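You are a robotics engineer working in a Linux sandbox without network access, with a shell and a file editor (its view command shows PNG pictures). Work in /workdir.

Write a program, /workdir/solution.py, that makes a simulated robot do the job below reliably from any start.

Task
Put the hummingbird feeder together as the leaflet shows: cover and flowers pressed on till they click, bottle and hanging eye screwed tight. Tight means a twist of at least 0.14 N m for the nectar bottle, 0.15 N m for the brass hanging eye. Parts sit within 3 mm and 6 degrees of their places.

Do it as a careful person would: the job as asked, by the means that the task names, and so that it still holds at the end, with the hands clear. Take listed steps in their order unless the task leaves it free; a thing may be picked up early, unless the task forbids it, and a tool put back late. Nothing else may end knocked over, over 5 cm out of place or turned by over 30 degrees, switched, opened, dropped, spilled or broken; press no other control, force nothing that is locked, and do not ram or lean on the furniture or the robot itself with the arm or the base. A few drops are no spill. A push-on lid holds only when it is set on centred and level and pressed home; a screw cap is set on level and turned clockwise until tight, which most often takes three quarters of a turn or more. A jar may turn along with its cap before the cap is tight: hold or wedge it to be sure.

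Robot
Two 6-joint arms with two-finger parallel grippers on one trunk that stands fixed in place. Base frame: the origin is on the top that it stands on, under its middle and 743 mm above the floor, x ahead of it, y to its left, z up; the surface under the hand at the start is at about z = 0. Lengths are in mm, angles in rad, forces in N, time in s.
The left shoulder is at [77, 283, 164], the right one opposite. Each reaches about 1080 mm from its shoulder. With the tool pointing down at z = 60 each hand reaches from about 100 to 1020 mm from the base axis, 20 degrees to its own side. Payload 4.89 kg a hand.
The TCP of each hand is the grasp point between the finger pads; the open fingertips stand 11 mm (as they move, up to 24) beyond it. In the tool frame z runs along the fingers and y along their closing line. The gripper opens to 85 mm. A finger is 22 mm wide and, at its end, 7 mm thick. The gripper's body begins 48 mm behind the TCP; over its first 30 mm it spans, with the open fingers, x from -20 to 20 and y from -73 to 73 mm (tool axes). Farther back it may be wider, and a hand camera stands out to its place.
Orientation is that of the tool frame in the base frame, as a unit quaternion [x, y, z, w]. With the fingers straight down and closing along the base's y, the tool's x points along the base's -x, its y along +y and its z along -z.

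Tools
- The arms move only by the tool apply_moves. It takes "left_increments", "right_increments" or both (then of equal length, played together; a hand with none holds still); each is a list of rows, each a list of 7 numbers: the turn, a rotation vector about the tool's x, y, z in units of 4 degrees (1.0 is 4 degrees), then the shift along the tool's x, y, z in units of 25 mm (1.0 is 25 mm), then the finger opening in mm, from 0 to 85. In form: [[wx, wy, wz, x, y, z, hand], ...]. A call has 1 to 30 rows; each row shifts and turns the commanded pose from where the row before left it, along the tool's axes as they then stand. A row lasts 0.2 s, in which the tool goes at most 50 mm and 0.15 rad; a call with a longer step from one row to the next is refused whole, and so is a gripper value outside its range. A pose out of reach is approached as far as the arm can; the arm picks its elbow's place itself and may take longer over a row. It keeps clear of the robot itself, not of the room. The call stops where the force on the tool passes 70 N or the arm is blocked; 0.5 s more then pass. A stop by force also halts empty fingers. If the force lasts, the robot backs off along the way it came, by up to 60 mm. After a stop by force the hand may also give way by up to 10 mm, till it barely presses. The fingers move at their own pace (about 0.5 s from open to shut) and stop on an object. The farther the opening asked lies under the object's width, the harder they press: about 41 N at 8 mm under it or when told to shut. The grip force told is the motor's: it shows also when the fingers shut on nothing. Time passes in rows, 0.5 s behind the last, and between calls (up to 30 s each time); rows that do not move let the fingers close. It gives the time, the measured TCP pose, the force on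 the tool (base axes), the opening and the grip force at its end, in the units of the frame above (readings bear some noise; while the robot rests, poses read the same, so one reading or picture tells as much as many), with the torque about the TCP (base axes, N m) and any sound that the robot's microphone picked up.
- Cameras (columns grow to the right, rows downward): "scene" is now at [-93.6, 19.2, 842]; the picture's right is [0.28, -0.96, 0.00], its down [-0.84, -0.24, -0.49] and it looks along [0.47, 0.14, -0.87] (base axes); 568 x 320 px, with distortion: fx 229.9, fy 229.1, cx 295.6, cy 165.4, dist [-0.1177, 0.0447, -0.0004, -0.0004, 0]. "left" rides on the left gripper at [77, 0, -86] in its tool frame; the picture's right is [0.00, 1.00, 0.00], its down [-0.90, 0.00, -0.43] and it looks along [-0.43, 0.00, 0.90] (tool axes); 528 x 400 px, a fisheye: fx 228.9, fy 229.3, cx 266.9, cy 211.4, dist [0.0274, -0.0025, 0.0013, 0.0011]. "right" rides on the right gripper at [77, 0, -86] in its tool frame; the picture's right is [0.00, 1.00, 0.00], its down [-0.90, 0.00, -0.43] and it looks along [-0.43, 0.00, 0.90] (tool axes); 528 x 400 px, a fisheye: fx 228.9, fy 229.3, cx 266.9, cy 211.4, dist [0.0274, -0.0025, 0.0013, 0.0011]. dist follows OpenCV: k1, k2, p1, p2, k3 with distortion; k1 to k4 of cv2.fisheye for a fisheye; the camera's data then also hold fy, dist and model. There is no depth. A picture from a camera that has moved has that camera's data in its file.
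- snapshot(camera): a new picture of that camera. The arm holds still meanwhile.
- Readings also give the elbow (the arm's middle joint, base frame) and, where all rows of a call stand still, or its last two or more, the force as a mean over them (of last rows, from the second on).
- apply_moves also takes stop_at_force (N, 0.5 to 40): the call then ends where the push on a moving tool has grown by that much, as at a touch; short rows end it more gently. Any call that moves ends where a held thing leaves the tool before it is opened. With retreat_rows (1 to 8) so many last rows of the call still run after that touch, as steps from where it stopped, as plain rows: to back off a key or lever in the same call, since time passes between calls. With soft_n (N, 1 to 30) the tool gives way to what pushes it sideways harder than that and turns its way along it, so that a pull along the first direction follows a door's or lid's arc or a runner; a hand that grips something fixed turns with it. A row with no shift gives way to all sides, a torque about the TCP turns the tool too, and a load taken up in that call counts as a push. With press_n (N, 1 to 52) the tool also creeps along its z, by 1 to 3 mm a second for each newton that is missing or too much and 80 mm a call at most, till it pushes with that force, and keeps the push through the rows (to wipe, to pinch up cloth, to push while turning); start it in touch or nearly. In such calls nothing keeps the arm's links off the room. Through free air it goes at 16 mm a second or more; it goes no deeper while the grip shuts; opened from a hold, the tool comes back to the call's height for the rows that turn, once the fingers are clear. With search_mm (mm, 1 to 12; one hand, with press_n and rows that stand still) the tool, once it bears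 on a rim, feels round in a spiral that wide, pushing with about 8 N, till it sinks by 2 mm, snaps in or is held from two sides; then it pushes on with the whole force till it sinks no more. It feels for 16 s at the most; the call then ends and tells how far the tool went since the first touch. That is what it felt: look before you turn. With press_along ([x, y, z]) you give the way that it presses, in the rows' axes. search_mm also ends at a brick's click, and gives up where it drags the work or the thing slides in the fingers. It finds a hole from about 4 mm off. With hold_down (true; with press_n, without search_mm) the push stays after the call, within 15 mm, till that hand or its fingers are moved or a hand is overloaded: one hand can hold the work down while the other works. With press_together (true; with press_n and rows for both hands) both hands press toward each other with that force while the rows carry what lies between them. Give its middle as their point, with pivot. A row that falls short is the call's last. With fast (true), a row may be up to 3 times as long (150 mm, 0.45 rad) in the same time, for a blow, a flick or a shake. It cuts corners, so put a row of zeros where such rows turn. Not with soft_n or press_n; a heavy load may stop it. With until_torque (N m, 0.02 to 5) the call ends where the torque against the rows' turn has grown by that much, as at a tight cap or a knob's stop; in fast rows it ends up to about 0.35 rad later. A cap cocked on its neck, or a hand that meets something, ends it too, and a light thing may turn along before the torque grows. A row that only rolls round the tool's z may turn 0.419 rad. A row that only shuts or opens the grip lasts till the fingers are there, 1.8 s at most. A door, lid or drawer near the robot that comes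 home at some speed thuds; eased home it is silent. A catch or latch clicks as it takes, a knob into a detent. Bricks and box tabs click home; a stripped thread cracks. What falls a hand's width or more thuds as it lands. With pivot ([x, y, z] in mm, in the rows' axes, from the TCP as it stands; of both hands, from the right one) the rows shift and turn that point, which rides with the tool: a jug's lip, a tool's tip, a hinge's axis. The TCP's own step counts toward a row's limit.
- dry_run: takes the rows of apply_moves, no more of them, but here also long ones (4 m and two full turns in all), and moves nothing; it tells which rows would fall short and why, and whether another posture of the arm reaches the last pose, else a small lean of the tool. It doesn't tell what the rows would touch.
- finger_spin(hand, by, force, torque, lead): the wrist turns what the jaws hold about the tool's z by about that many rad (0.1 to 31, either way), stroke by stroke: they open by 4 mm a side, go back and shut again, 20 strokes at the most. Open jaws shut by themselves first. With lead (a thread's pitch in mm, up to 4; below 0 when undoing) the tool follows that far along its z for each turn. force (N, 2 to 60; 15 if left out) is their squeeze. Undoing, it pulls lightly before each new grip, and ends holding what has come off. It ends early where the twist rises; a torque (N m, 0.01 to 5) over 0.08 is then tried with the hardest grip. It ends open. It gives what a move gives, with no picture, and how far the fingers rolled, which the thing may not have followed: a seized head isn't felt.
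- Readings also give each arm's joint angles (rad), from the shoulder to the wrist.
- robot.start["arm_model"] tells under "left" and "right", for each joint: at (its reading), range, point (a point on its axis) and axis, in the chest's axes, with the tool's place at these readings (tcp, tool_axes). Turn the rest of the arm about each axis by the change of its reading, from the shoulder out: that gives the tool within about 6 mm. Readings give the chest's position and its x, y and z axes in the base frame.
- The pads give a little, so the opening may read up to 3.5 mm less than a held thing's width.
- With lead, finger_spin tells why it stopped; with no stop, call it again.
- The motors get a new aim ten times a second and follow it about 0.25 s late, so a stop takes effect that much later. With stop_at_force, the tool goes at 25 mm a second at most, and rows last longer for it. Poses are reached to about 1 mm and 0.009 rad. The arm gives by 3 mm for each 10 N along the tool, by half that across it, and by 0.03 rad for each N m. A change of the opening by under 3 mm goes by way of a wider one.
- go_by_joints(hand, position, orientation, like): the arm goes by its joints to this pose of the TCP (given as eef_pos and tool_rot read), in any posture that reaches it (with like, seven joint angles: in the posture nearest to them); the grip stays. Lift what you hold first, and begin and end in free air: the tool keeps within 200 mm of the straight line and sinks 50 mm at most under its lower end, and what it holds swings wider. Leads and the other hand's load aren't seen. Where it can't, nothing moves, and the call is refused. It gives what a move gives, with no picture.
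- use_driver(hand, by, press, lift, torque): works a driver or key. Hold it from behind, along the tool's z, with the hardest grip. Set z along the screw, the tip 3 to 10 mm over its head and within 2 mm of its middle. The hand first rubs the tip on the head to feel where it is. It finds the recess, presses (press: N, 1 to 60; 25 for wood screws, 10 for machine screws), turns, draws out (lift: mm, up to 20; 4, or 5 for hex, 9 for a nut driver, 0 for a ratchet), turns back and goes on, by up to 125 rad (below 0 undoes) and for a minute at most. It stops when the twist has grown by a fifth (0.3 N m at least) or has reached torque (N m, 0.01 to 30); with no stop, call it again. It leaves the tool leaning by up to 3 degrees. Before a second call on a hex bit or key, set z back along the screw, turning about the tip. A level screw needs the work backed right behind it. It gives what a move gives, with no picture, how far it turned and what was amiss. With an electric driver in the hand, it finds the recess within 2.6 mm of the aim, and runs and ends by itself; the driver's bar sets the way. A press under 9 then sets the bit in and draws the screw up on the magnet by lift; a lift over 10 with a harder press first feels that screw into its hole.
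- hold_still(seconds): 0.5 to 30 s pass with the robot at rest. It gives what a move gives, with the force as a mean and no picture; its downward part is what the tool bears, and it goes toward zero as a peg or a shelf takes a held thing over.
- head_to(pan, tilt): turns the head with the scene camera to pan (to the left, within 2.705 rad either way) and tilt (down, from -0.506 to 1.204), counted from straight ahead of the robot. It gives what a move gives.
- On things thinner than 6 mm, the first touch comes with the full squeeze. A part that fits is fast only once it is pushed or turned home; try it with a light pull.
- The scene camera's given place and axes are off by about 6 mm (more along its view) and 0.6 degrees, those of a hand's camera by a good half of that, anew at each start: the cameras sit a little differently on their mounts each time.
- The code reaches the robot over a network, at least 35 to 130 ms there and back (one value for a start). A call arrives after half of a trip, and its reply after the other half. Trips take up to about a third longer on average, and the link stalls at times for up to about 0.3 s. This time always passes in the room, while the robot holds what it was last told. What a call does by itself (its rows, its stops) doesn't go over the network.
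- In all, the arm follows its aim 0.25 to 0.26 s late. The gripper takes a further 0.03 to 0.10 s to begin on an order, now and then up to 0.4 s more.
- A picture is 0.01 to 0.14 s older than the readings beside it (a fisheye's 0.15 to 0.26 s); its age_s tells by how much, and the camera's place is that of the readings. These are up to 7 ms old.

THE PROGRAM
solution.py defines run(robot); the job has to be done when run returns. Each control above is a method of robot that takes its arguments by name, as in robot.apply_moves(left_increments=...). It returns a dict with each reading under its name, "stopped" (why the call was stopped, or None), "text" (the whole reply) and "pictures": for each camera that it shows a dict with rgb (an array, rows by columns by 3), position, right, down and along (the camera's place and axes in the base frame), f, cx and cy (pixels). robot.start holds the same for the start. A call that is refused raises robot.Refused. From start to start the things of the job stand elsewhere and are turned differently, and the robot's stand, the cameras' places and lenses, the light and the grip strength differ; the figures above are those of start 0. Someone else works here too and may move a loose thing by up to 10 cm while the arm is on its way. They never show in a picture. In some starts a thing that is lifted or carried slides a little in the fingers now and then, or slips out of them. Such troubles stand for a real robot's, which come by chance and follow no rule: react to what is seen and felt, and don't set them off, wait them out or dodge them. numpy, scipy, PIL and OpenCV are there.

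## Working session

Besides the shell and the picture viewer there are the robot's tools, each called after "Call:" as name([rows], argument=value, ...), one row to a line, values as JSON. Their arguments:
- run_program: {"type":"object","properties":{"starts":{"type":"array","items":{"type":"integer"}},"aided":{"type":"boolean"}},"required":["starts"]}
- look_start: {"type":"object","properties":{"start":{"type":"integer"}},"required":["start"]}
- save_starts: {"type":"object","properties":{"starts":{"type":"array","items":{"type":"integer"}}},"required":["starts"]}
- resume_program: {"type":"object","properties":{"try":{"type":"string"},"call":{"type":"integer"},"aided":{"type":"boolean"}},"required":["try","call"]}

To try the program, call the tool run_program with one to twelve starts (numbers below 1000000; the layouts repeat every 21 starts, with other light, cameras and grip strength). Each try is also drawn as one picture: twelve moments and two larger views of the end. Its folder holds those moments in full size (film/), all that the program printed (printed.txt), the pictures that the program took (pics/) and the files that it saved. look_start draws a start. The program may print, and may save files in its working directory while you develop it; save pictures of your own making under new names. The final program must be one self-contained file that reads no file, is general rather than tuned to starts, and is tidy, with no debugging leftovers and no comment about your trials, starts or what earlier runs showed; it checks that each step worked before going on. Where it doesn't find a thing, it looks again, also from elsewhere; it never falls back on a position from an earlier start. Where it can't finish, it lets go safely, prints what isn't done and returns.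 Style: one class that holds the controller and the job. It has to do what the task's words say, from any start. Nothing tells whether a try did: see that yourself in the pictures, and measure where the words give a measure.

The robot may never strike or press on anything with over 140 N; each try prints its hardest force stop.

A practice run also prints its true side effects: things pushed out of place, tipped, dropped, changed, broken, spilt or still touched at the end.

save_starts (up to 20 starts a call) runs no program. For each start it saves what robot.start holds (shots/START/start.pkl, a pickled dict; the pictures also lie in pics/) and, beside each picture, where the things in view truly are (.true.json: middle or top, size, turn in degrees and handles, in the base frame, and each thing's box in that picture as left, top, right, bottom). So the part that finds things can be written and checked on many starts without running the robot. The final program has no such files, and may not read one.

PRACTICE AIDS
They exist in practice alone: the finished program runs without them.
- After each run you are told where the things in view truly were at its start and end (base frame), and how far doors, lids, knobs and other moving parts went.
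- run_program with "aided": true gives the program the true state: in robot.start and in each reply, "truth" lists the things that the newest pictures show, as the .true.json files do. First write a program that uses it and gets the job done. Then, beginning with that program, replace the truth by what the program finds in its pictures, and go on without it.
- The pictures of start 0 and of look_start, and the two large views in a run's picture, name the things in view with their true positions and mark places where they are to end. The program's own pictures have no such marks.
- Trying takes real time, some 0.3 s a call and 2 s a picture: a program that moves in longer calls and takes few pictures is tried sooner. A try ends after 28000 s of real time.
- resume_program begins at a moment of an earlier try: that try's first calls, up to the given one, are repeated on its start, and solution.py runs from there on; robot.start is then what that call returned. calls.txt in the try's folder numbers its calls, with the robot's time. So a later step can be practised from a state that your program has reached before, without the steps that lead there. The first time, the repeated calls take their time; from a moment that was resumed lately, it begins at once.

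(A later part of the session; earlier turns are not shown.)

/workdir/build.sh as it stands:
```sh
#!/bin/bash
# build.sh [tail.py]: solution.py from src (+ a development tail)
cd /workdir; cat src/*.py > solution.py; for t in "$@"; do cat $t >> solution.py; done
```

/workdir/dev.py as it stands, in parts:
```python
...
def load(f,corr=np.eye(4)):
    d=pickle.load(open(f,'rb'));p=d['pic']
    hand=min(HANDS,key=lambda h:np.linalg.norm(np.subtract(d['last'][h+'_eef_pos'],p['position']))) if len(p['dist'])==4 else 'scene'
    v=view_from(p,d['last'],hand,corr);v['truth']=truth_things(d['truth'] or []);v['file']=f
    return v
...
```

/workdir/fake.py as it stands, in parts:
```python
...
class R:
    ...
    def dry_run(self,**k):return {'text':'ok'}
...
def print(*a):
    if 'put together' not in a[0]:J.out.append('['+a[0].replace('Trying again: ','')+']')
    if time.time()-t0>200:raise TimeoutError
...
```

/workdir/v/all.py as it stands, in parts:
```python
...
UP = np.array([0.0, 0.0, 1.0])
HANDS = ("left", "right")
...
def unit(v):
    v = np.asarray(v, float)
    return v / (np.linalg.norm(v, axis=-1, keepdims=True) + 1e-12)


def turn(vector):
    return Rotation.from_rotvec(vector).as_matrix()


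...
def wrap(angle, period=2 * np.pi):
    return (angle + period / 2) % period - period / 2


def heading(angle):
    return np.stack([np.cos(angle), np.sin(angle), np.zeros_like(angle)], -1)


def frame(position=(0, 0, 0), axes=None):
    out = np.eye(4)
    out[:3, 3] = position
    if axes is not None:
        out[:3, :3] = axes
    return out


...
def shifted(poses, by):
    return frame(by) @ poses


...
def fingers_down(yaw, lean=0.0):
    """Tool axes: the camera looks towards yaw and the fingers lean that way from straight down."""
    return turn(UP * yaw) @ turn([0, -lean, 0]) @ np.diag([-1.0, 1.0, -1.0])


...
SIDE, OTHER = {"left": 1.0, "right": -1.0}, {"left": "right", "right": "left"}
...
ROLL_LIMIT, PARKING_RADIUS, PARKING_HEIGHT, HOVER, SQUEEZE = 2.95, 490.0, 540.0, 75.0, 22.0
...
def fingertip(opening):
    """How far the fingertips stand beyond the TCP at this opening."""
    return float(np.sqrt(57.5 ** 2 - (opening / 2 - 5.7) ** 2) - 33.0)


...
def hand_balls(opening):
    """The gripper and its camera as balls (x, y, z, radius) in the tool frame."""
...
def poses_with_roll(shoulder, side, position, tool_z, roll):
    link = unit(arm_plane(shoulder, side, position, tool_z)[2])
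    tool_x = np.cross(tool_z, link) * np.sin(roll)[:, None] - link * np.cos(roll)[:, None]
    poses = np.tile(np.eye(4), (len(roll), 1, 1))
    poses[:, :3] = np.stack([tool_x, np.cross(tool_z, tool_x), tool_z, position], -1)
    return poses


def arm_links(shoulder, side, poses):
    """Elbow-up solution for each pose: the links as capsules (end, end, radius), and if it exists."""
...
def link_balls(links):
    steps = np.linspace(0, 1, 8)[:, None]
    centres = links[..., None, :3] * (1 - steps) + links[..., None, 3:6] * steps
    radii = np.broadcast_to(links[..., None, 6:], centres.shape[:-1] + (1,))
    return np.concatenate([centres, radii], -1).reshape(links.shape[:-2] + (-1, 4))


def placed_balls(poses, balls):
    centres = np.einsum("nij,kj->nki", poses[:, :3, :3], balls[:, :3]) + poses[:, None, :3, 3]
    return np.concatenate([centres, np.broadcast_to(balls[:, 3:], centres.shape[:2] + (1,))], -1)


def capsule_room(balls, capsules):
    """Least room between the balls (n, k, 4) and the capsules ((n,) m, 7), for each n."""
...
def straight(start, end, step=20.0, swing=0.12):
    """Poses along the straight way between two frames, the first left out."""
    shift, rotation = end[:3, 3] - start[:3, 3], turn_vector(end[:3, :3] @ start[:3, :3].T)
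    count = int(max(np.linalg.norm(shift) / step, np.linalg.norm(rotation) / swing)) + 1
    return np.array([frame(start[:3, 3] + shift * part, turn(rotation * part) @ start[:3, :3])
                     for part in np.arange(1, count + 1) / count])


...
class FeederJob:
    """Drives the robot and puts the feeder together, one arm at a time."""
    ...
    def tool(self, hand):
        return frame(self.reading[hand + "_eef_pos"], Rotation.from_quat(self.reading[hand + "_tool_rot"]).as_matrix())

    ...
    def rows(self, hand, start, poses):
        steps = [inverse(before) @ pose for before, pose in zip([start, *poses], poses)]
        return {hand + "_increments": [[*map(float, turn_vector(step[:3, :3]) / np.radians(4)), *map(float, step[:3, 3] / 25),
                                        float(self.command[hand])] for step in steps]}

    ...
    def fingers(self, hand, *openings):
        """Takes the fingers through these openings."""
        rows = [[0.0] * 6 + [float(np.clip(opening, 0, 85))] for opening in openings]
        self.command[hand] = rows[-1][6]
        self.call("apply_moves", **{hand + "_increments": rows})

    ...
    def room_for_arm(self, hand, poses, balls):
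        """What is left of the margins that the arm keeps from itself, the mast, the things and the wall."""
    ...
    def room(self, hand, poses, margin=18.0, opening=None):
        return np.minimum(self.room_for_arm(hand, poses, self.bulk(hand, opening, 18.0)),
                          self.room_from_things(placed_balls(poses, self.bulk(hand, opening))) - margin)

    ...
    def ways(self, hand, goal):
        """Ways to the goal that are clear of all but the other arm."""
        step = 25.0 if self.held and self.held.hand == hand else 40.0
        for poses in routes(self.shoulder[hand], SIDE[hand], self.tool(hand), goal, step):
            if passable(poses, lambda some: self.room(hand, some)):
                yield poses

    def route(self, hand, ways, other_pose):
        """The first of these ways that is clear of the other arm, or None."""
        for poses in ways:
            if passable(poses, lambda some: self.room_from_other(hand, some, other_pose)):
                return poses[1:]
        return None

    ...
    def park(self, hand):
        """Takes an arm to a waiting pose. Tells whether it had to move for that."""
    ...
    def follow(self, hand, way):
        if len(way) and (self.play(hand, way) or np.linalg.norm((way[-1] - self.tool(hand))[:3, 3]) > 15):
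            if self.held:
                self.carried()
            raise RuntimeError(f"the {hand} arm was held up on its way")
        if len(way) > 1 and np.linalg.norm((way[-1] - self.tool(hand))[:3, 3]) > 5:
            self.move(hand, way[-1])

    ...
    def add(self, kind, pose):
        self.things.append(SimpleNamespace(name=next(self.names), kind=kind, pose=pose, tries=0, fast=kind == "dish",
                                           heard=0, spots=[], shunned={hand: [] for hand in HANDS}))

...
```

```bash
cd /workdir && grep -n "" runs/050_start214/log.txt | tail -30 | cut -c1-200; echo; grep -n -B6 -A4 "did not shut" runs/050_start215/log.txt | cut -c1-200; ls runs/050_start214 | head -80 | tr '\n' ' '
```

```text
72:418s r355 c198 p46 GRIP flower right w26.7 lean0 roll0.1 (0.5 0.0 19.3)
73:422s r360 c201 p47  held flower shift (-0.1 0.0 -0.3) deg (-0.0 0.0 -0.0) err(0.6 0.2 -0.1) t0
74:422s r360 c201 p47  feeder True (238.7 35.9) moved1.2 err(0.7 0.9 -0.6) t0 dyaw-0
75:424s r361 c202 p47 FEEL flower (284.6 38.2 25.0)
76:430s r366 c204 p47   low f4.0 (284.4 38.5 27.5)  (0.2 0.5 0.1)
77:431s r368 c205 p47 HEARD ['snap']
78:431s r368 c205 p47   low f4.0 (284.7 37.9 25.4) stop (-1.5 -1.5 0.0)
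79:437s r372 c209 p48  feeder True (238.5 35.8) moved0.2 err(0.5 -0.2 -0.6) t0 dyaw0
80:437s r372 c209 p48 INSPECT flower True 0.6 err(0.4 0.3 -0.2) t0 [('dish', -87.0), ('cover', -87.0)]
81:447s r380 c212 p49  rec flower 1 True (52.8 -69.1 3.1) tilt51 moved46.1 err(-0.1 0.1 0.6) t51
82:450s r383 c214 p50  rec flower 2 True (53.0 -69.1 3.1) tilt51 moved0.1 err(-0.1 0.2 0.6) t51
83:Trying again: no room to grip the feeding flower
84:464s r392 c218 p51  rec flower 1 True (52.8 -68.8 3.1) tilt51 moved0.3 err(-0.1 0.2 0.6) t51
85:468s r395 c220 p52  rec flower 2 True (53.0 -68.8 3.1) tilt51 moved0.2 err(-0.1 0.5 0.6) t51
86:Trying again: no way to the feeding flower
87:472s r398 c223 p53  rec flower 1 True (52.6 -69.1 3.1) tilt51 moved0.4 err(-0.2 -0.2 0.6) t51
88:475s r401 c225 p54  rec flower 2 True (52.8 -69.0 3.1) tilt51 moved0.1 err(-0.1 -0.1 0.6) t51
89:Trying again: no way to the feeding flower
90:480s r406 c228 p55  rec flower 1 True (53.1 -69.3 3.1) tilt51 moved0.5 err(0.3 -0.4 0.6) t51
91:484s r408 c230 p56  rec flower 2 True (53.0 -69.4 3.1) tilt51 moved0.1 err(0.1 -0.3 0.6) t51
92:Trying again: no way to the feeding flower
93:489s r413 c233 p57  rec flower 1 True (53.1 -69.4 3.1) tilt51 moved0.1 err(0.3 -0.5 0.6) t51
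94:493s r416 c235 p58  rec flower 2 True (52.8 -68.9 3.1) tilt51 moved0.6 err(-0.1 0.1 0.6) t51
95:Trying again: no way to the feeding flower
96:498s r420 c238 p59  rec flower 1 True (52.7 -69.2 3.1) tilt51 moved0.3 err(-0.1 -0.4 0.6) t51
97:502s r423 c240 p60  rec flower 2 True (52.9 -69.3 3.1) tilt51 moved0.2 err(-0.0 -0.2 0.6) t51
98:Trying again: no way to the feeding flower
99:507s r427 c243 p61  rec flower 1 True (52.8 -69.1 3.1) tilt51 moved0.2 err(-0.1 -0.2 0.6) t51
100:510s r430 c245 p62  rec flower 2 True (52.9 -69.3 3.1) tilt51 moved0.2 err(-0.0 -0.3 0.6) t51
101:Trying again: no way to the feeding flower

15-109s r89 c53 p19 HEARD ['snap']
16-109s r89 c53 p19   low f4.0 (267.1 157.9 23.0) stop (-0.9 0.5 0.5)
17-116s r95 c57 p20  feeder True (267.2 158.2) moved0.6 err(0.2 0.2 -0.6) t0 dyaw0
18-116s r95 c57 p20 INSPECT cover True 0.2 err(0.2 0.2 -0.4) t0 dyaw0 [('dish', -70.0), ('cover', 20.0)]
19-118s r98 c59 p21  rec flower 1 True (187.8 -73.9 0.0) tilt0 moved1.4 err(0.8 1.1 0.3) t0
20-122s r102 c62 p22  rec flower 2 True (187.2 -74.3 -0.0) tilt0 moved0.7 err(0.2 0.7 0.2) t0
21:Trying again: the fingers did not shut on the feeding flower
22-139s r114 c71 p23  rec flower 1 True (411.6 -115.1 0.0) tilt0 moved2.3 err(0.6 0.9 0.3) t0
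23-143s r118 c73 p24  rec flower 2 True (411.3 -115.6 -0.0) tilt0 moved0.6 err(0.3 0.4 0.2) t0
24-151s r123 c77 p24 GRIP flower right w27.7 lean0 roll0.1 (-0.4 0.0 19.0)
25-162s r139 c81 p25  held flower shift (0.9 -0.0 -1.3) deg (-0.0 0.0 -0.0) err(-0.2 -0.1 1.3) t0
001.pkl 002.pkl 003.pkl 004.pkl 005.pkl 006.pkl 007.pkl 008.pkl 009.pkl 010.pkl 011.pkl 012.pkl 013.pkl 014.pkl 015.pkl 016.pkl 017.pkl 018.pkl 019.pkl 020.pkl 021.pkl 022.pkl 023.pkl 024.pkl 025.pkl 026.pkl 027.pkl 028.pkl 029.pkl 030.pkl 031.pkl 032.pkl 033.pkl 034.pkl 035.pkl 036.pkl 037.pkl 038.pkl 039.pkl 040.pkl 041.pkl 042.pkl 043.pkl 044.pkl 045.pkl 046.pkl 047.pkl 048.pkl 049.pkl 050.pkl 051.pkl 052.pkl 053.pkl 054.pkl 055.pkl 056.pkl 057.pkl 058.pkl 059.pkl 060.pkl 061.pkl 062.pkl calls.txt film film.png log.txt pics printed.txt solution.py 
```

```bash
cd /workdir && grep -n -B8 -A4 "did not shut" runs/050_start214/log.txt | cut -c1-200; echo; sed -n 60,78p runs/050_start215/calls.txt | cut -c1-260; grep -n "flower" runs/050_start215/log.txt | cut -c1-160 | tail -32
```

```text
13-102s r80 c48 p17 FEEL cover (238.4 35.9 23.0)
14-108s r84 c50 p17   low f4.0 (238.6 36.3 24.3) stop (-0.4 -0.6 1.3)
15-110s r87 c52 p18 HEARD ['snap']
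16-110s r87 c52 p18   low f4.0 (238.4 36.0 23.0) stop (-1.1 -1.6 -1.5)
17-116s r92 c56 p19  feeder True (238.4 35.4) moved0.5 err(0.4 0.4 -0.6) t0 dyaw-0
18-116s r92 c56 p19 INSPECT cover True 0.2 err(0.4 0.4 -0.4) t0 dyaw-0 [('dish', -87.0), ('cover', -87.0)]
19-124s r99 c59 p20  rec flower 1 True (95.0 -48.9 -0.0) tilt0 moved1.6 err(-0.0 1.1 0.2) t0
20-129s r104 c62 p21  rec flower 2 True (94.3 -49.0 0.0) tilt0 moved0.6 err(-0.7 1.0 0.3) t0
21:Trying again: the fingers did not shut on the feeding flower
22-158s r125 c72 p22  feeder True (247.1 36.4) moved8.8 err(9.1 1.4 -0.6) t0 dyaw-1
23-163s r130 c74 p23  feeder True (234.7 45.3) moved15.2 err(-3.3 10.3 -0.6) t0 dyaw-1
24-166s r135 c76 p24  feeder True (230.8 34.2) moved11.8 err(-7.2 -0.8 -0.6) t0 dyaw-1
25-170s r139 c78 p25  feeder True (237.7 26.3) moved10.4 err(-0.3 -8.7 -0.6) t0 dyaw-1

60 119.8 s apply_moves
61 121.8 s apply_moves
62 121.9 s snapshot
63 122.5 s dry_run
64 125.6 s apply_moves
65 127.4 s apply_moves
66 128.4 s apply_moves
67 130.0 s apply_moves
68 131.0 s apply_moves
69 133.2 s apply_moves
70 139.2 s apply_moves
71 139.3 s snapshot
72 143.1 s apply_moves
73 143.2 s snapshot
74 143.8 s dry_run
75 146.8 s apply_moves
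76 148.7 s apply_moves
77 150.8 s apply_moves
78 153.0 s apply_moves
23:143s r118 c73 p24  rec flower 2 True (411.3 -115.6 -0.0) tilt0 moved0.6 err(0.3 0.4 0.2) t0
24:151s r123 c77 p24 GRIP flower right w27.7 lean0 roll0.1 (-0.4 0.0 19.0)
25:162s r139 c81 p25  held flower shift (0.9 -0.0 -1.3) deg (-0.0 0.0 -0.0) err(-0.2 -0.1 1.3) t0
27:164s r141 c82 p25 FEEL flower (251.5 201.7 25.0)
33:181s r164 c92 p26 INSPECT flower True 1.9 err(0.4 0.7 1.2) t0 [('dish', -70.0), ('cover', 20.0)]
34:184s r168 c94 p27  rec flower 1 True (227.1 -148.7 -0.0) tilt0 moved1.2 err(1.1 0.3 0.2) t0
35:188s r173 c97 p28  rec flower 2 True (226.8 -148.9 0.0) tilt0 moved0.4 err(0.8 0.1 0.3) t0
36:195s r180 c101 p28 GRIP flower right w26.7 lean0 roll-0.6 (0.5 0.0 19.5)
37:206s r193 c105 p29  held flower shift (-0.4 0.0 -1.5) deg (0.0 -0.0 -0.0) err(1.2 0.3 -1.7) t0
39:208s r195 c106 p29 FEEL flower (310.9 174.1 25.0)
44:222s r209 c113 p30 INSPECT flower True 0.9 err(0.3 0.4 0.2) t0 [('dish', -70.0), ('cover', 20.0)]
45:229s r216 c115 p31  rec flower 1 True (338.6 -181.4 -0.0) tilt0 moved1.4 err(0.6 0.6 0.2) t0
46:233s r221 c118 p32  rec flower 2 True (338.4 -181.3 0.0) tilt0 moved0.3 err(0.4 0.7 0.3) t0
47:241s r231 c122 p32 GRIP flower right w27.2 lean0 roll1.0 (0.0 0.0 19.7)
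48:252s r246 c126 p33  held flower shift (-1.0 -0.1 -1.7) deg (0.0 0.0 0.0) err(0.0 2.1 -2.4) t0
50:254s r247 c127 p33 FEEL flower (283.2 115.3 25.0)
57:280s r274 c141 p34 INSPECT flower True 2.4 err(1.0 0.5 0.7) t0 [('dish', -70.0), ('cover', 20.0)]
58:Trying again: the feeding flower is not home yet
60:290s r281 c147 p35 GRIP flower right w27.4 lean0 roll0.4 (-0.8 0.0 19.1)
64:298s r288 c152 p36 INSPECT flower True 0.7 err(0.1 1.1 -0.0) t0 [('dish', -70.0), ('cover', 20.0)]
65:301s r291 c154 p37  rec flower 1 True (132.5 -140.3 3.1) tilt51 moved85.8 err(1.3 1.7 0.6) t51
66:306s r294 c156 p38  rec flower 2 True (132.6 -140.3 3.1) tilt51 moved0.1 err(1.3 1.6 0.6) t51
67:310s r298 c159 p39  rec flower 3 True (132.2 -140.4 3.1) tilt51 moved0.3 err(0.8 1.5 0.6) t51
68:318s r303 c164 p39 GRIP flower right w27.2 lean14 roll0.6 (0.1 0.0 18.7)
69:321s r306 c166 p40  held flower shift (0.3 -0.0 0.7) deg (0.0 0.0 -0.0) err(-0.4 0.7 -1.1) t50
71:336s r316 c172 p40 PUT flower (132.3 -132.8 1.0) tilt0
72:344s r322 c175 p41  rec flower 1 True (132.9 -133.2 0.0) tilt0 moved0.7 err(0.9 0.8 0.3) t0
73:346s r324 c177 p42  rec flower 2 True (132.7 -133.5 0.0) tilt0 moved0.4 err(0.7 0.5 0.3) t0
74:354s r328 c181 p42 GRIP flower right w27.6 lean0 roll-0.9 (-0.1 0.0 19.1)
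75:360s r334 c184 p43  held flower shift (0.1 0.0 0.0) deg (-0.0 -0.0 0.0) err(1.0 0.5 -0.3) t0
77:362s r336 c185 p43 FEEL flower (224.1 142.4 25.0)
82:376s r348 c192 p44 INSPECT flower True 0.3 err(0.2 0.4 -0.4) t0 [('dish', -70.0), ('cover', 20.0)]
```

```bash
cd /workdir && grep -h "DRY" runs/050_start215/log.txt | cut -c1-330; cat drytest.py | head -40; grep -l dry_run x*.py t*.py e*.py
```

```text
421s r386 c221 p50 DRY right hand would fall short: row 3, 4 (row 3: the arm would meet the other arm; short by 19.0 mm and 0.0 rad; no clear posture reaches the last pose from here; it does with the tool turned by [-0.244, 0.017, 0.07] rad about the base axes)
453s r408 c230 p52 DRY right hand would fall short: row 3, 4 (row 3: the arm would meet the robot's body; short by 16.0 mm and 0.0 rad; no clear posture reaches the last pose from here)
import pickle,re
exec(open('src/a_head.py').read()+open('src/d_arm.py').read())
D=pickle.load(open('runs/011_start0/dry.pkl','rb'))
SH={h:np.array([60,420*SIDE[h],164.]) for h in HANDS}
st=pickle.load(open('shots/0/start.pkl','rb'))
for h in HANDS:
    T=frame(st[h+'_eef_pos'],Rotation.from_quat(st[h+'_tool_rot']).as_matrix())[None]
    print(arm_links(SH[h],SIDE[h],T)[0][0,2,3:6],st[h+'_elbow'],roll_of(SH[h],SIDE[h],T),st[h+'_joint angles'],np.abs(poses_with_roll(SH[h],SIDE[h],T[:,:3,3],T[:,:3,2],roll_of(SH[h],SIDE[h],T))-T).max())
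res={0:[],1:[],2:[]}
for i,(h,way,t,cur) in enumerate(D):
    o='left' if h=='right' else 'right'
    p0,p1,R=np.array(way[-2][0],float),np.array(way[-1][0],float),way[-1][1]
    m=re.findall(r'\(row (\d): ([^;]*); short by ([\d.]+) mm and ([\d.]+)',t)
    if m and (int(m[0][0])!=len(way) or 'meet' not in m[0][1]):continue
    short=float(m[0][2]) if m else 0
    T=frame(p1+unit(p0-p1)*short,R)[None]
    L,ex=arm_links(SH[h],SIDE[h],T);Lo,_=arm_links(SH[o],SIDE[o],frame(*cur[o])[None])
    hb=placed_balls(T,hand_balls(85));B=np.concatenate([link_balls(L[:,5:]),hb],1)
    own=capsule_room(B,L[:,:3])[0];ownw=capsule_room(link_balls(L[:,5:]),L[:,:3])[0]
    allb=np.concatenate([link_balls(L[:,2:]),hb],1)
    mast=capsule_room(allb,MAST)[0];oth=capsule_room(allb,Lo[0])[0]
    g=0 if i<160 else 1 if i<280 else 2
    res[g].append((bool(m),round([own,mast,oth][g]),int(T[0,2,3]),bool(ex[0]),short,round(ownw)))
for g in res:
    print(g,'short:',sorted((r[1],r[2])+(() if r[3] else ('X',)) for r in res[g] if r[0]))
    print(g,'ok   :',sorted((r[1],r[2])+(() if r[3] else ('X',)) for r in res[g] if not r[0])[:22])
x2.py
x3.py
e3.py
e8.py
```

```bash
cd /workdir && cat > x15.py <<'E'

import pickle
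def run(robot):
    J=FeederJob(robot);rng=np.random.default_rng(0);D=[]
    J.add('leaflet',frame([621,471,0],turn(UP*np.radians(-92))))
    for h in HANDS:J.park(h)
    J.fingers('right',36)
    sh=J.shoulder['left']
    for b in (0.0,-0.45,0.85,1.3,1.75,2.2):
        pos=sh*[1,1,0]+PARKING_RADIUS*heading(np.array([b]))+PARKING_HEIGHT*UP
        P=poses_with_roll(sh,1.0,pos,-UP[None],np.zeros(1))[0]
        way=J.route('left',J.ways('left',P),J.tool('right'))
        print(b,'room',J.room('left',P[None]),way is not None)
        if way is None:continue
        J.follow('left',way)
        n=0
        while n<90:
            a=rng.uniform(-1.9,0.1);lean=rng.choice([0,.2,.4,.6,.8,1.0]);sg=rng.choice([-1,1]);yaw=a+np.pi+rng.uniform(-1.2,1.2)+(sg<0)*np.pi
            R=fingers_down(yaw,sg*lean);op=36
            ends=[frame(sh*[1,1,0]+r*heading(a)+15*UP-R@[0,0,fingertip(op)],R) for r in (260,60)]
            if J.room_for_arm('right',np.array(ends),hand_balls(op)).min()<0:continue
            w=next(J.ways('right',shifted(ends[0],100*UP)),None)
            if w is None:continue
            poses=[*w[1::max(len(w)//8,1)],ends[0],ends[1]]
            try:t=robot.dry_run(**J.rows('right',J.tool('right'),poses))['text']
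            except robot.Refused as e:t='REF '+str(e)
            D.append(dict(b=b,left=J.tool('left'),ends=ends,n=len(poses),t=t,a=a,lean=sg*lean,yaw=yaw,sh=dict(J.shoulder)));n+=1
    pickle.dump(D,open('dry.pkl','wb'))
E
./build.sh x15.py
```

```text
(no output)
```

Call:
run_program(starts=[5])

```text
start 5: the program ran to its end; ended at 101 s after 549 calls; force stops 0; side effects: none; picture: runs/051_start5/film.png
truly, at the start (base frame, mm): nectar dish middle [267.0, 157.0, 15.0], turned -70.0 degrees; copper rain roof middle [367.0, 587.0, 18.0], turned -83.0 degrees; ant moat cup middle [200.0, 427.0, 14.0], turned -177.0 degrees; feeder cover middle [363.0, 381.0, 14.0], turned 28.0 degrees; feeding flower middle [411.0, -116.0, 10.0], turned 7.0 degrees; feeding flower middle [187.0, -75.0, 10.0], turned -118.0 degrees; feeding flower middle [338.0, -182.0, 10.0], turned -173.0 degrees; feeding flower middle [226.0, -149.0, 10.0], turned -147.0 degrees; nectar bottle middle [330.0, -65.0, 102.0], turned -90.0 degrees; brass hanging eye middle [149.0, 345.0, 23.0], turned -86.0 degrees; drying block middle [305.0, -65.0, 10.0], turned -90.0 degrees
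truly, at the end (base frame, mm): nectar dish middle [267.0, 157.0, 15.0], turned -70.0 degrees; copper rain roof middle [367.0, 587.0, 18.0], turned -83.0 degrees; ant moat cup middle [200.0, 427.0, 14.0], turned -177.0 degrees; feeder cover middle [363.0, 381.0, 14.0], turned 28.0 degrees; feeding flower middle [411.0, -116.0, 10.0], turned 7.0 degrees; feeding flower middle [187.0, -75.0, 10.0], turned -118.0 degrees; feeding flower middle [338.0, -182.0, 10.0], turned -173.0 degrees; feeding flower middle [226.0, -149.0, 10.0], turned -147.0 degrees; nectar bottle middle [330.0, -65.0, 102.0], turned -90.0 degrees; brass hanging eye middle [149.0, 345.0, 23.0], turned -86.0 degrees
0.0 room [90.00066249] True
-0.45 room [90.00066249] True
0.85 room [90.00066249] True
1.3 room [90.00066249] True
1.75 room [90.00066249] True
2.2 room [90.00066249] True
```

```bash
cd /workdir && ./build.sh && cat > t60.py <<'E'
exec(open('dev.py').read())
import collections
D=pickle.load(open('runs/051_start5/dry.pkl','rb'));rows=[];C=collections.Counter()
print(D[0]['sh'])
for d in D:
    m=re.findall(r'\(row (\d+): ([^;]*); short by ([\d.]+) mm and ([\d.]+)',d['t'])
    C[(m[0][1],int(m[0][0])==d['n']) if m else d['t'][:40]]+=1
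    if not m or int(m[0][0])!=d['n'] or 'meet' not in m[0][1]:continue
    a,b=d['ends'];T=shifted(b,unit((a-b)[:3,3])*float(m[0][2]))[None]
    L=arm_links(d['sh']['right'],-1,T)[0];Lo=arm_links(d['sh']['left'],1,d['left'][None])[0][0]
    hb=placed_balls(T,hand_balls(36));ab=link_balls(L[:,2:])
    R=np.array([[capsule_room(B,Lo[k:k+1])[0] for k in range(4)] for B in (hb,ab)])
    per=[capsule_room(hb[:,i:i+1],Lo[:1])[0] for i in range(hb.shape[1])]
    rows.append((m[0][1][-10:],d['b'],d['lean'],60+float(m[0][2]),R,int(np.argmin(per)),hb[0,np.argmin(per),2],T,d))
print(C)
for why in sorted({r[0] for r in rows}):
    print(why)
    for g in range(2):
      for k in range(4):
        v=[r[4].min() for r in rows if r[0]==why and r[4].argmin()==4*g+k]
        if v:print(' ',['hand','arm'][g],k,len(v),np.percentile(v,[0,10,50,90,100]).round())
    print('  by ball',{i:np.percentile([r[4][0,0] for r in rows if r[0]==why and r[5]==i and r[4].argmin()==0],[0,50,100]).round().tolist() for i in sorted({r[5] for r in rows if r[0]==why and r[4].argmin()==0})})
for l in sorted({r[2] for r in rows}):print(l,np.percentile([r[3] for r in rows if r[2]==l],[0,10,25,50,90]).round())
print(hand_balls(36)[:19])
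E
python3 t60.py
```

```text
{'left': array([ 59.9, 420. , 164.1]), 'right': array([  59.9, -420. ,  164.1])}
Counter({("the arm would meet the robot's body", True): 274, ('the arm would meet the other arm', True): 253, ('the arm would meet the other arm', False): 13})
 other arm
  hand 0 17 [ 0.  4.  9. 21. 24.]
  hand 1 231 [-5.  4. 11. 23. 30.]
  arm 1 3 [21. 21. 22. 27. 28.]
  arm 2 2 [14. 15. 18. 22. 23.]
  by ball {2: [3.0, 9.0, 22.0], 4: [0.0, 2.0, 4.0], 5: [24.0, 24.0, 24.0]}
bot's body
  hand 0 227 [14. 20. 30. 34. 41.]
  hand 1 44 [ 5. 12. 25. 32. 34.]
  arm 1 3 [25. 27. 33. 35. 35.]
  by ball {2: [18.0, 25.0, 33.0], 4: [26.0, 33.0, 34.0], 5: [19.0, 30.0, 35.0], 9: [17.0, 28.0, 37.0], 15: [30.0, 38.0, 40.0], 19: [14.0, 29.0, 40.0], 23: [19.0, 31.0, 38.0], 29: [33.0, 35.0, 41.0], 31: [38.0, 38.0, 38.0]}
-1.0 [ 96. 102. 106. 116. 172.]
-0.8 [ 98. 104. 111. 121. 190.]
-0.6 [103. 106. 111. 132. 219.]
-0.4 [118. 122. 129. 135. 227.]
-0.2 [150. 152. 154. 158. 164.]
0.2 [109. 111. 113. 156. 241.]
0.4 [104. 110. 116. 128. 222.]
0.6 [ 98. 108. 112. 121. 205.]
0.8 [ 95. 101. 105. 122. 179.]
1.0 [ 94.  99. 106. 110. 144.]
[[   0.      0.    -68.     22.  ]
 [   0.      0.   -100.     40.  ]
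 [  80.      0.    -97.     20.  ]
 [  55.      0.   -112.     15.  ]
 [ -45.      0.   -100.     21.  ]
 [  -7.5   -21.5    19.67    3.5 ]
 [  -7.5   -21.5    13.17    3.5 ]
 [   0.    -21.5    19.67    3.5 ]
 [   0.    -21.5    13.17    3.5 ]
 [   7.5   -21.5    19.67    3.5 ]
 [   7.5   -21.5    13.17    3.5 ]
 [  -5.5   -23.      5.17    5.5 ]
 [  -5.5   -23.     -4.83    5.5 ]
 [   5.5   -23.      5.17    5.5 ]
 [   5.5   -23.     -4.83    5.5 ]
 [   0.    -31.    -18.83   14.  ]
 [   0.    -34.    -34.83   17.  ]
 [   0.    -44.    -68.     22.  ]
 [   0.    -30.    -75.     24.  ]]
```

```bash
cd /workdir && cat >> t60.py <<'E'
print('---- body')
B=[r for r in rows if r[0]=="bot's body" and r[4].argmin()==0 and r[5]>4]
for lo in np.arange(-1.9,0.1,.2):
    v=[r[4][0,0] for r in B if lo<=r[8]['a']<lo+.2]
    print(f'a{lo:.1f}',len(v),np.percentile(v,[0,25,50,75,100]).round() if v else '')
for l in sorted({r[2] for r in B}):
    v=sorted((round(abs(wrap(r[8]['yaw']-r[8]['a'],np.pi)),1),int(r[4][0,0]),int(r[3])) for r in B if r[2]==l and -1.2<r[8]['a']<-.2)
    print(l,' '.join(f'{a}:{b}/{c}' for a,b,c in v))
print('---- other arm by bearing')
for b in (0.0,-0.45,0.85,1.3,1.75,2.2):
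    v=[r for r in rows if r[1]==b and -1.1<r[8]['a']<-.3]
    print(b,len(v),sum(r[3]<116 for r in v),sum(r[0]!="bot's body" for r in v),np.percentile([r[4].min() for r in rows if r[1]==b and r[4].argmin()==1] or [0],[0,25,50,75,100]).round())
E
python3 t60.py | sed -n '/---- body/,$p'
```

```text
---- body
a-1.9 4 [28. 28. 29. 31. 31.]
a-1.7 9 [23. 24. 27. 33. 38.]
a-1.5 20 [28. 30. 31. 32. 41.]
a-1.3 24 [27. 32. 33. 34. 41.]
a-1.1 27 [25. 28. 30. 33. 35.]
a-0.9 30 [24. 29. 31. 33. 36.]
a-0.7 26 [19. 22. 29. 32. 40.]
a-0.5 24 [19. 24. 28. 29. 39.]
a-0.3 26 [14. 19. 20. 25. 37.]
a-0.1 18 [20. 24. 28. 30. 33.]
-1.0 0.0:28/99 0.1:23/97 0.1:32/105 0.2:26/101 0.2:27/102 0.2:30/106 0.3:20/96 0.3:27/105 0.3:31/109 0.3:32/110 0.5:25/106 0.7:32/117 0.8:18/105 0.8:18/106 0.8:29/115 0.8:31/118 0.8:33/121 1.0:23/113
-0.8 0.0:27/100 0.1:30/106 0.2:27/104 0.2:31/108 0.3:32/112 0.4:22/104 0.5:23/107 0.6:29/115 0.7:30/118 0.8:28/116 0.8:33/121 0.9:28/118 1.0:30/121 1.1:34/126
-0.6 0.7:35/123 0.8:34/124 1.0:37/129 1.1:36/129 1.1:38/131
-0.4 
0.4 0.4:27/111 0.5:21/107 0.5:28/113 0.5:31/117 0.5:33/118 0.6:32/120 0.6:35/122 0.6:35/123 0.8:39/130 0.9:34/126 0.9:34/128 1.0:33/128
0.6 0.1:31/106 0.1:33/108 0.1:34/110 0.2:19/98 0.3:27/107 0.3:34/115 0.4:27/109 0.4:29/111 0.4:33/115 0.5:25/110 0.5:28/112 0.5:29/114 0.5:35/120 0.5:35/120 0.6:27/114 0.6:34/120 0.6:34/121 0.7:28/117 0.7:29/118 0.7:30/118 0.7:33/121 0.9:35/126
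0.8 0.0:28/101 0.1:27/101 0.1:30/104 0.1:30/104 0.1:30/105 0.2:20/97 0.2:22/98 0.2:28/105 0.2:31/108 0.3:26/106 0.3:30/108 0.4:19/100 0.4:20/101 0.4:31/112 0.5:32/114 0.5:32/115 0.7:31/119 0.9:27/116 0.9:32/122 1.0:32/123 1.0:33/124 1.1:32/124
1.0 0.0:23/94 0.0:24/95 0.0:27/98 0.1:21/95 0.1:21/95 0.1:25/99 0.1:26/99 0.2:20/95 0.2:24/100 0.2:29/105 0.3:19/95 0.3:27/104 0.3:31/108 0.3:32/110 0.3:32/110 0.4:27/107 0.4:29/109 0.4:31/110 0.4:31/110 0.5:20/101 0.5:28/109 0.5:29/110 0.5:31/112 0.6:23/106 0.7:26/111 0.7:28/114 0.8:26/113 0.9:31/120 1.0:29/118 1.0:31/121 1.0:33/123 1.1:26/117
---- other arm by bearing
0.0 51 13 39 [-2.  7. 12. 18. 33.]
-0.45 40 20 17 [ 3. 10. 18. 23. 34.]
0.85 47 0 47 [-5.  7. 10. 16. 31.]
1.3 50 26 24 [ 3.  9. 15. 23. 34.]
1.75 55 24 17 [-1.  9. 18. 26. 31.]
2.2 54 31 7 [-1.  3. 12. 18. 33.]
```

```bash
cd /workdir && cat > solution.py <<'E'
def run(robot):
    r=robot.snapshot(camera='right')
    print(r['t'],r['right_eef_pos'],r['right_opening'],[(x['name'][-6:],x['centre'],x['tilt']) for x in r['truth'] if 'flower' in x['name']])
E
```

```text
(no output)
```

Call:
resume_program(try="050_start215", call=66, aided=true)

```text
start 215: the program crashed; ended at 129 s after 1 calls; force stops 0; side effects: none; picture: runs/052_start215/film.png
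truly, at the start (base frame, mm): nectar dish middle [267.0, 157.0, 15.0], turned -70.0 degrees; copper rain roof middle [367.0, 587.0, 18.0], turned -83.0 degrees; ant moat cup middle [200.0, 427.0, 14.0], turned -177.0 degrees; feeder cover middle [363.0, 381.0, 14.0], turned 28.0 degrees; feeding flower middle [411.0, -116.0, 10.0], turned 7.0 degrees; feeding flower middle [187.0, -75.0, 10.0], turned -118.0 degrees; feeding flower middle [338.0, -182.0, 10.0], turned -173.0 degrees; feeding flower middle [226.0, -149.0, 10.0], turned -147.0 degrees; nectar bottle middle [330.0, -65.0, 102.0], turned -90.0 degrees; brass hanging eye middle [149.0, 345.0, 23.0], turned -86.0 degrees; drying block middle [305.0, -65.0, 10.0], turned -90.0 degrees
truly, at the end (base frame, mm): nectar dish middle [267.0, 157.0, 15.0], turned -70.0 degrees; copper rain roof middle [367.0, 587.0, 18.0], turned -83.0 degrees; ant moat cup middle [200.0, 427.0, 14.0], turned -177.0 degrees; feeder cover middle [267.0, 158.0, 37.0], turned 20.0 degrees; feeding flower middle [411.0, -116.0, 10.0], turned 7.0 degrees; feeding flower middle [131.0, -134.0, 9.0], turned -57.0 degrees; feeding flower middle [338.0, -182.0, 10.0], turned -173.0 degrees; feeding flower middle [226.0, -149.0, 10.0], turned -147.0 degrees; nectar bottle middle [330.0, -65.0, 102.0], turned -90.0 degrees; brass hanging eye middle [149.0, 345.0, 23.0], turned -86.0 degrees; drying block middle [305.0, -65.0, 10.0], turned -90.0 degrees
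Traceback (most recent call last):
  File "solution.py", line 3, in run
    print(r['t'],r['right_eef_pos'],r['right_opening'],[(x['name'][-6:],x['centre'],x['tilt']) for x in r['truth'] if 'flower' in x['name']])
          ~^^^^^
KeyError: 't'
```

```bash
cd /workdir && cat > solution.py <<'E'
def run(robot):
    r=robot.snapshot(camera='right');s=robot.start
    print(s['t'],s['right_eef_pos'],s['right_opening'],[(x['name'][-6:],x['centre'],x['tilt']) for x in r['truth'] if 'flower' in x['name']])
E
```

```text
(no output)
```

Call:
resume_program(try="050_start215", call=64, aided=true)

```text
start 215: the program ran to its end; ended at 126 s after 1 calls; force stops 0; side effects: none; picture: runs/053_start215/film.png
truly, at the start (base frame, mm): nectar dish middle [267.0, 157.0, 15.0], turned -70.0 degrees; copper rain roof middle [367.0, 587.0, 18.0], turned -83.0 degrees; ant moat cup middle [200.0, 427.0, 14.0], turned -177.0 degrees; feeder cover middle [363.0, 381.0, 14.0], turned 28.0 degrees; feeding flower middle [411.0, -116.0, 10.0], turned 7.0 degrees; feeding flower middle [187.0, -75.0, 10.0], turned -118.0 degrees; feeding flower middle [338.0, -182.0, 10.0], turned -173.0 degrees; feeding flower middle [226.0, -149.0, 10.0], turned -147.0 degrees; nectar bottle middle [330.0, -65.0, 102.0], turned -90.0 degrees; brass hanging eye middle [149.0, 345.0, 23.0], turned -86.0 degrees; drying block middle [305.0, -65.0, 10.0], turned -90.0 degrees
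truly, at the end (base frame, mm): nectar dish middle [267.0, 157.0, 15.0], turned -70.0 degrees; copper rain roof middle [367.0, 587.0, 18.0], turned -83.0 degrees; ant moat cup middle [200.0, 427.0, 14.0], turned -177.0 degrees; feeder cover middle [267.0, 158.0, 37.0], turned 20.0 degrees; feeding flower middle [411.0, -116.0, 10.0], turned 7.0 degrees; feeding flower middle [131.0, -134.0, 9.0], turned -57.0 degrees; feeding flower middle [338.0, -182.0, 10.0], turned -173.0 degrees; feeding flower middle [226.0, -149.0, 10.0], turned -147.0 degrees; nectar bottle middle [330.0, -65.0, 102.0], turned -90.0 degrees; brass hanging eye middle [149.0, 345.0, 23.0], turned -86.0 degrees; drying block middle [305.0, -65.0, 10.0], turned -90.0 degrees
125.6 [187.9, -74.6, 54.9] 41.7 [('flower', [411.0, -116.0, 10.0], 0), ('flower', [131.0, -134.0, 9.0], 51), ('flower', [338.0, -182.0, 10.0], 0), ('flower', [226.0, -149.0, 10.0], 0)]
```

```bash
cd /workdir; cat > x16.py <<'E'

import pickle
def run(robot):
    J=FeederJob(robot);rng=np.random.default_rng(0);D=[]
    J.add('leaflet',frame([621,471,0],turn(UP*np.radians(-92))))
    for h in HANDS:J.park(h)
    for h in HANDS:
      for op in (42,0):
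        J.fingers(h,op,op,op);n=0
        while n<130:
            a=rng.uniform(-2.2,2.2);lean=rng.choice([0,.2,.4,.6,.8,1.0]);sg=rng.choice([-1,1]);yaw=a+np.pi+rng.uniform(-1.2,1.2)+(sg<0)*np.pi
            R=fingers_down(yaw,sg*lean)
            ends=[frame(r*heading(a)+15*UP-R@[0,0,fingertip(op)],R) for r in (230,30)]
            P=straight(ends[0],ends[1])
            if J.room_for_arm(h,np.array(ends[:1]),hand_balls(op)).min()<0 or not arm_links(J.shoulder[h],SIDE[h],P)[1].all():continue
            w=next(J.ways(h,shifted(ends[0],60*UP)),None)
            if w is None:continue
            poses=[*w[1::max(len(w)//8,1)],ends[0],ends[1]]
            try:t=robot.dry_run(**J.rows(h,J.tool(h),poses))['text']
            except robot.Refused as e:t='REF '+str(e)
            D.append(dict(h=h,op=op,ends=ends,n=len(poses),t=t,a=a,lean=sg*lean,yaw=yaw,sh=dict(J.shoulder)));n+=1
    pickle.dump(D,open('dry.pkl','wb'))
E
./build.sh x16.py
```

```text
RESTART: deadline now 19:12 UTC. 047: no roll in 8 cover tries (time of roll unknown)
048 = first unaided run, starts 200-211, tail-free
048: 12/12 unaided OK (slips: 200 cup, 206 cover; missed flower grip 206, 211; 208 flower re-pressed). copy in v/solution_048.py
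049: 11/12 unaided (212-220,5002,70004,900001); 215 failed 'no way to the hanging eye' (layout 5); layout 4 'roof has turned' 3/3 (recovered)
```

Call:
run_program(starts=[5], aided=true)

```text
start 5: the program ran to its end; ended at 86 s after 526 calls; force stops 0; side effects: none; picture: runs/054_start5/film.png
truly, at the start (base frame, mm): nectar dish middle [267.0, 157.0, 15.0], turned -70.0 degrees; copper rain roof middle [367.0, 587.0, 18.0], turned -83.0 degrees; ant moat cup middle [200.0, 427.0, 14.0], turned -177.0 degrees; feeder cover middle [363.0, 381.0, 14.0], turned 28.0 degrees; feeding flower middle [411.0, -116.0, 10.0], turned 7.0 degrees; feeding flower middle [187.0, -75.0, 10.0], turned -118.0 degrees; feeding flower middle [338.0, -182.0, 10.0], turned -173.0 degrees; feeding flower middle [226.0, -149.0, 10.0], turned -147.0 degrees; nectar bottle middle [330.0, -65.0, 102.0], turned -90.0 degrees; brass hanging eye middle [149.0, 345.0, 23.0], turned -86.0 degrees; drying block middle [305.0, -65.0, 10.0], turned -90.0 degrees
truly, at the end (base frame, mm): nectar dish middle [267.0, 157.0, 15.0], turned -70.0 degrees; copper rain roof middle [367.0, 587.0, 18.0], turned -83.0 degrees; ant moat cup middle [200.0, 427.0, 14.0], turned -177.0 degrees; feeder cover middle [363.0, 381.0, 14.0], turned 28.0 degrees; feeding flower middle [411.0, -116.0, 10.0], turned 7.0 degrees; feeding flower middle [187.0, -75.0, 10.0], turned -118.0 degrees; feeding flower middle [338.0, -182.0, 10.0], turned -173.0 degrees; feeding flower middle [226.0, -149.0, 10.0], turned -147.0 degrees; nectar bottle middle [330.0, -65.0, 102.0], turned -90.0 degrees; brass hanging eye middle [149.0, 345.0, 23.0], turned -86.0 degrees
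```

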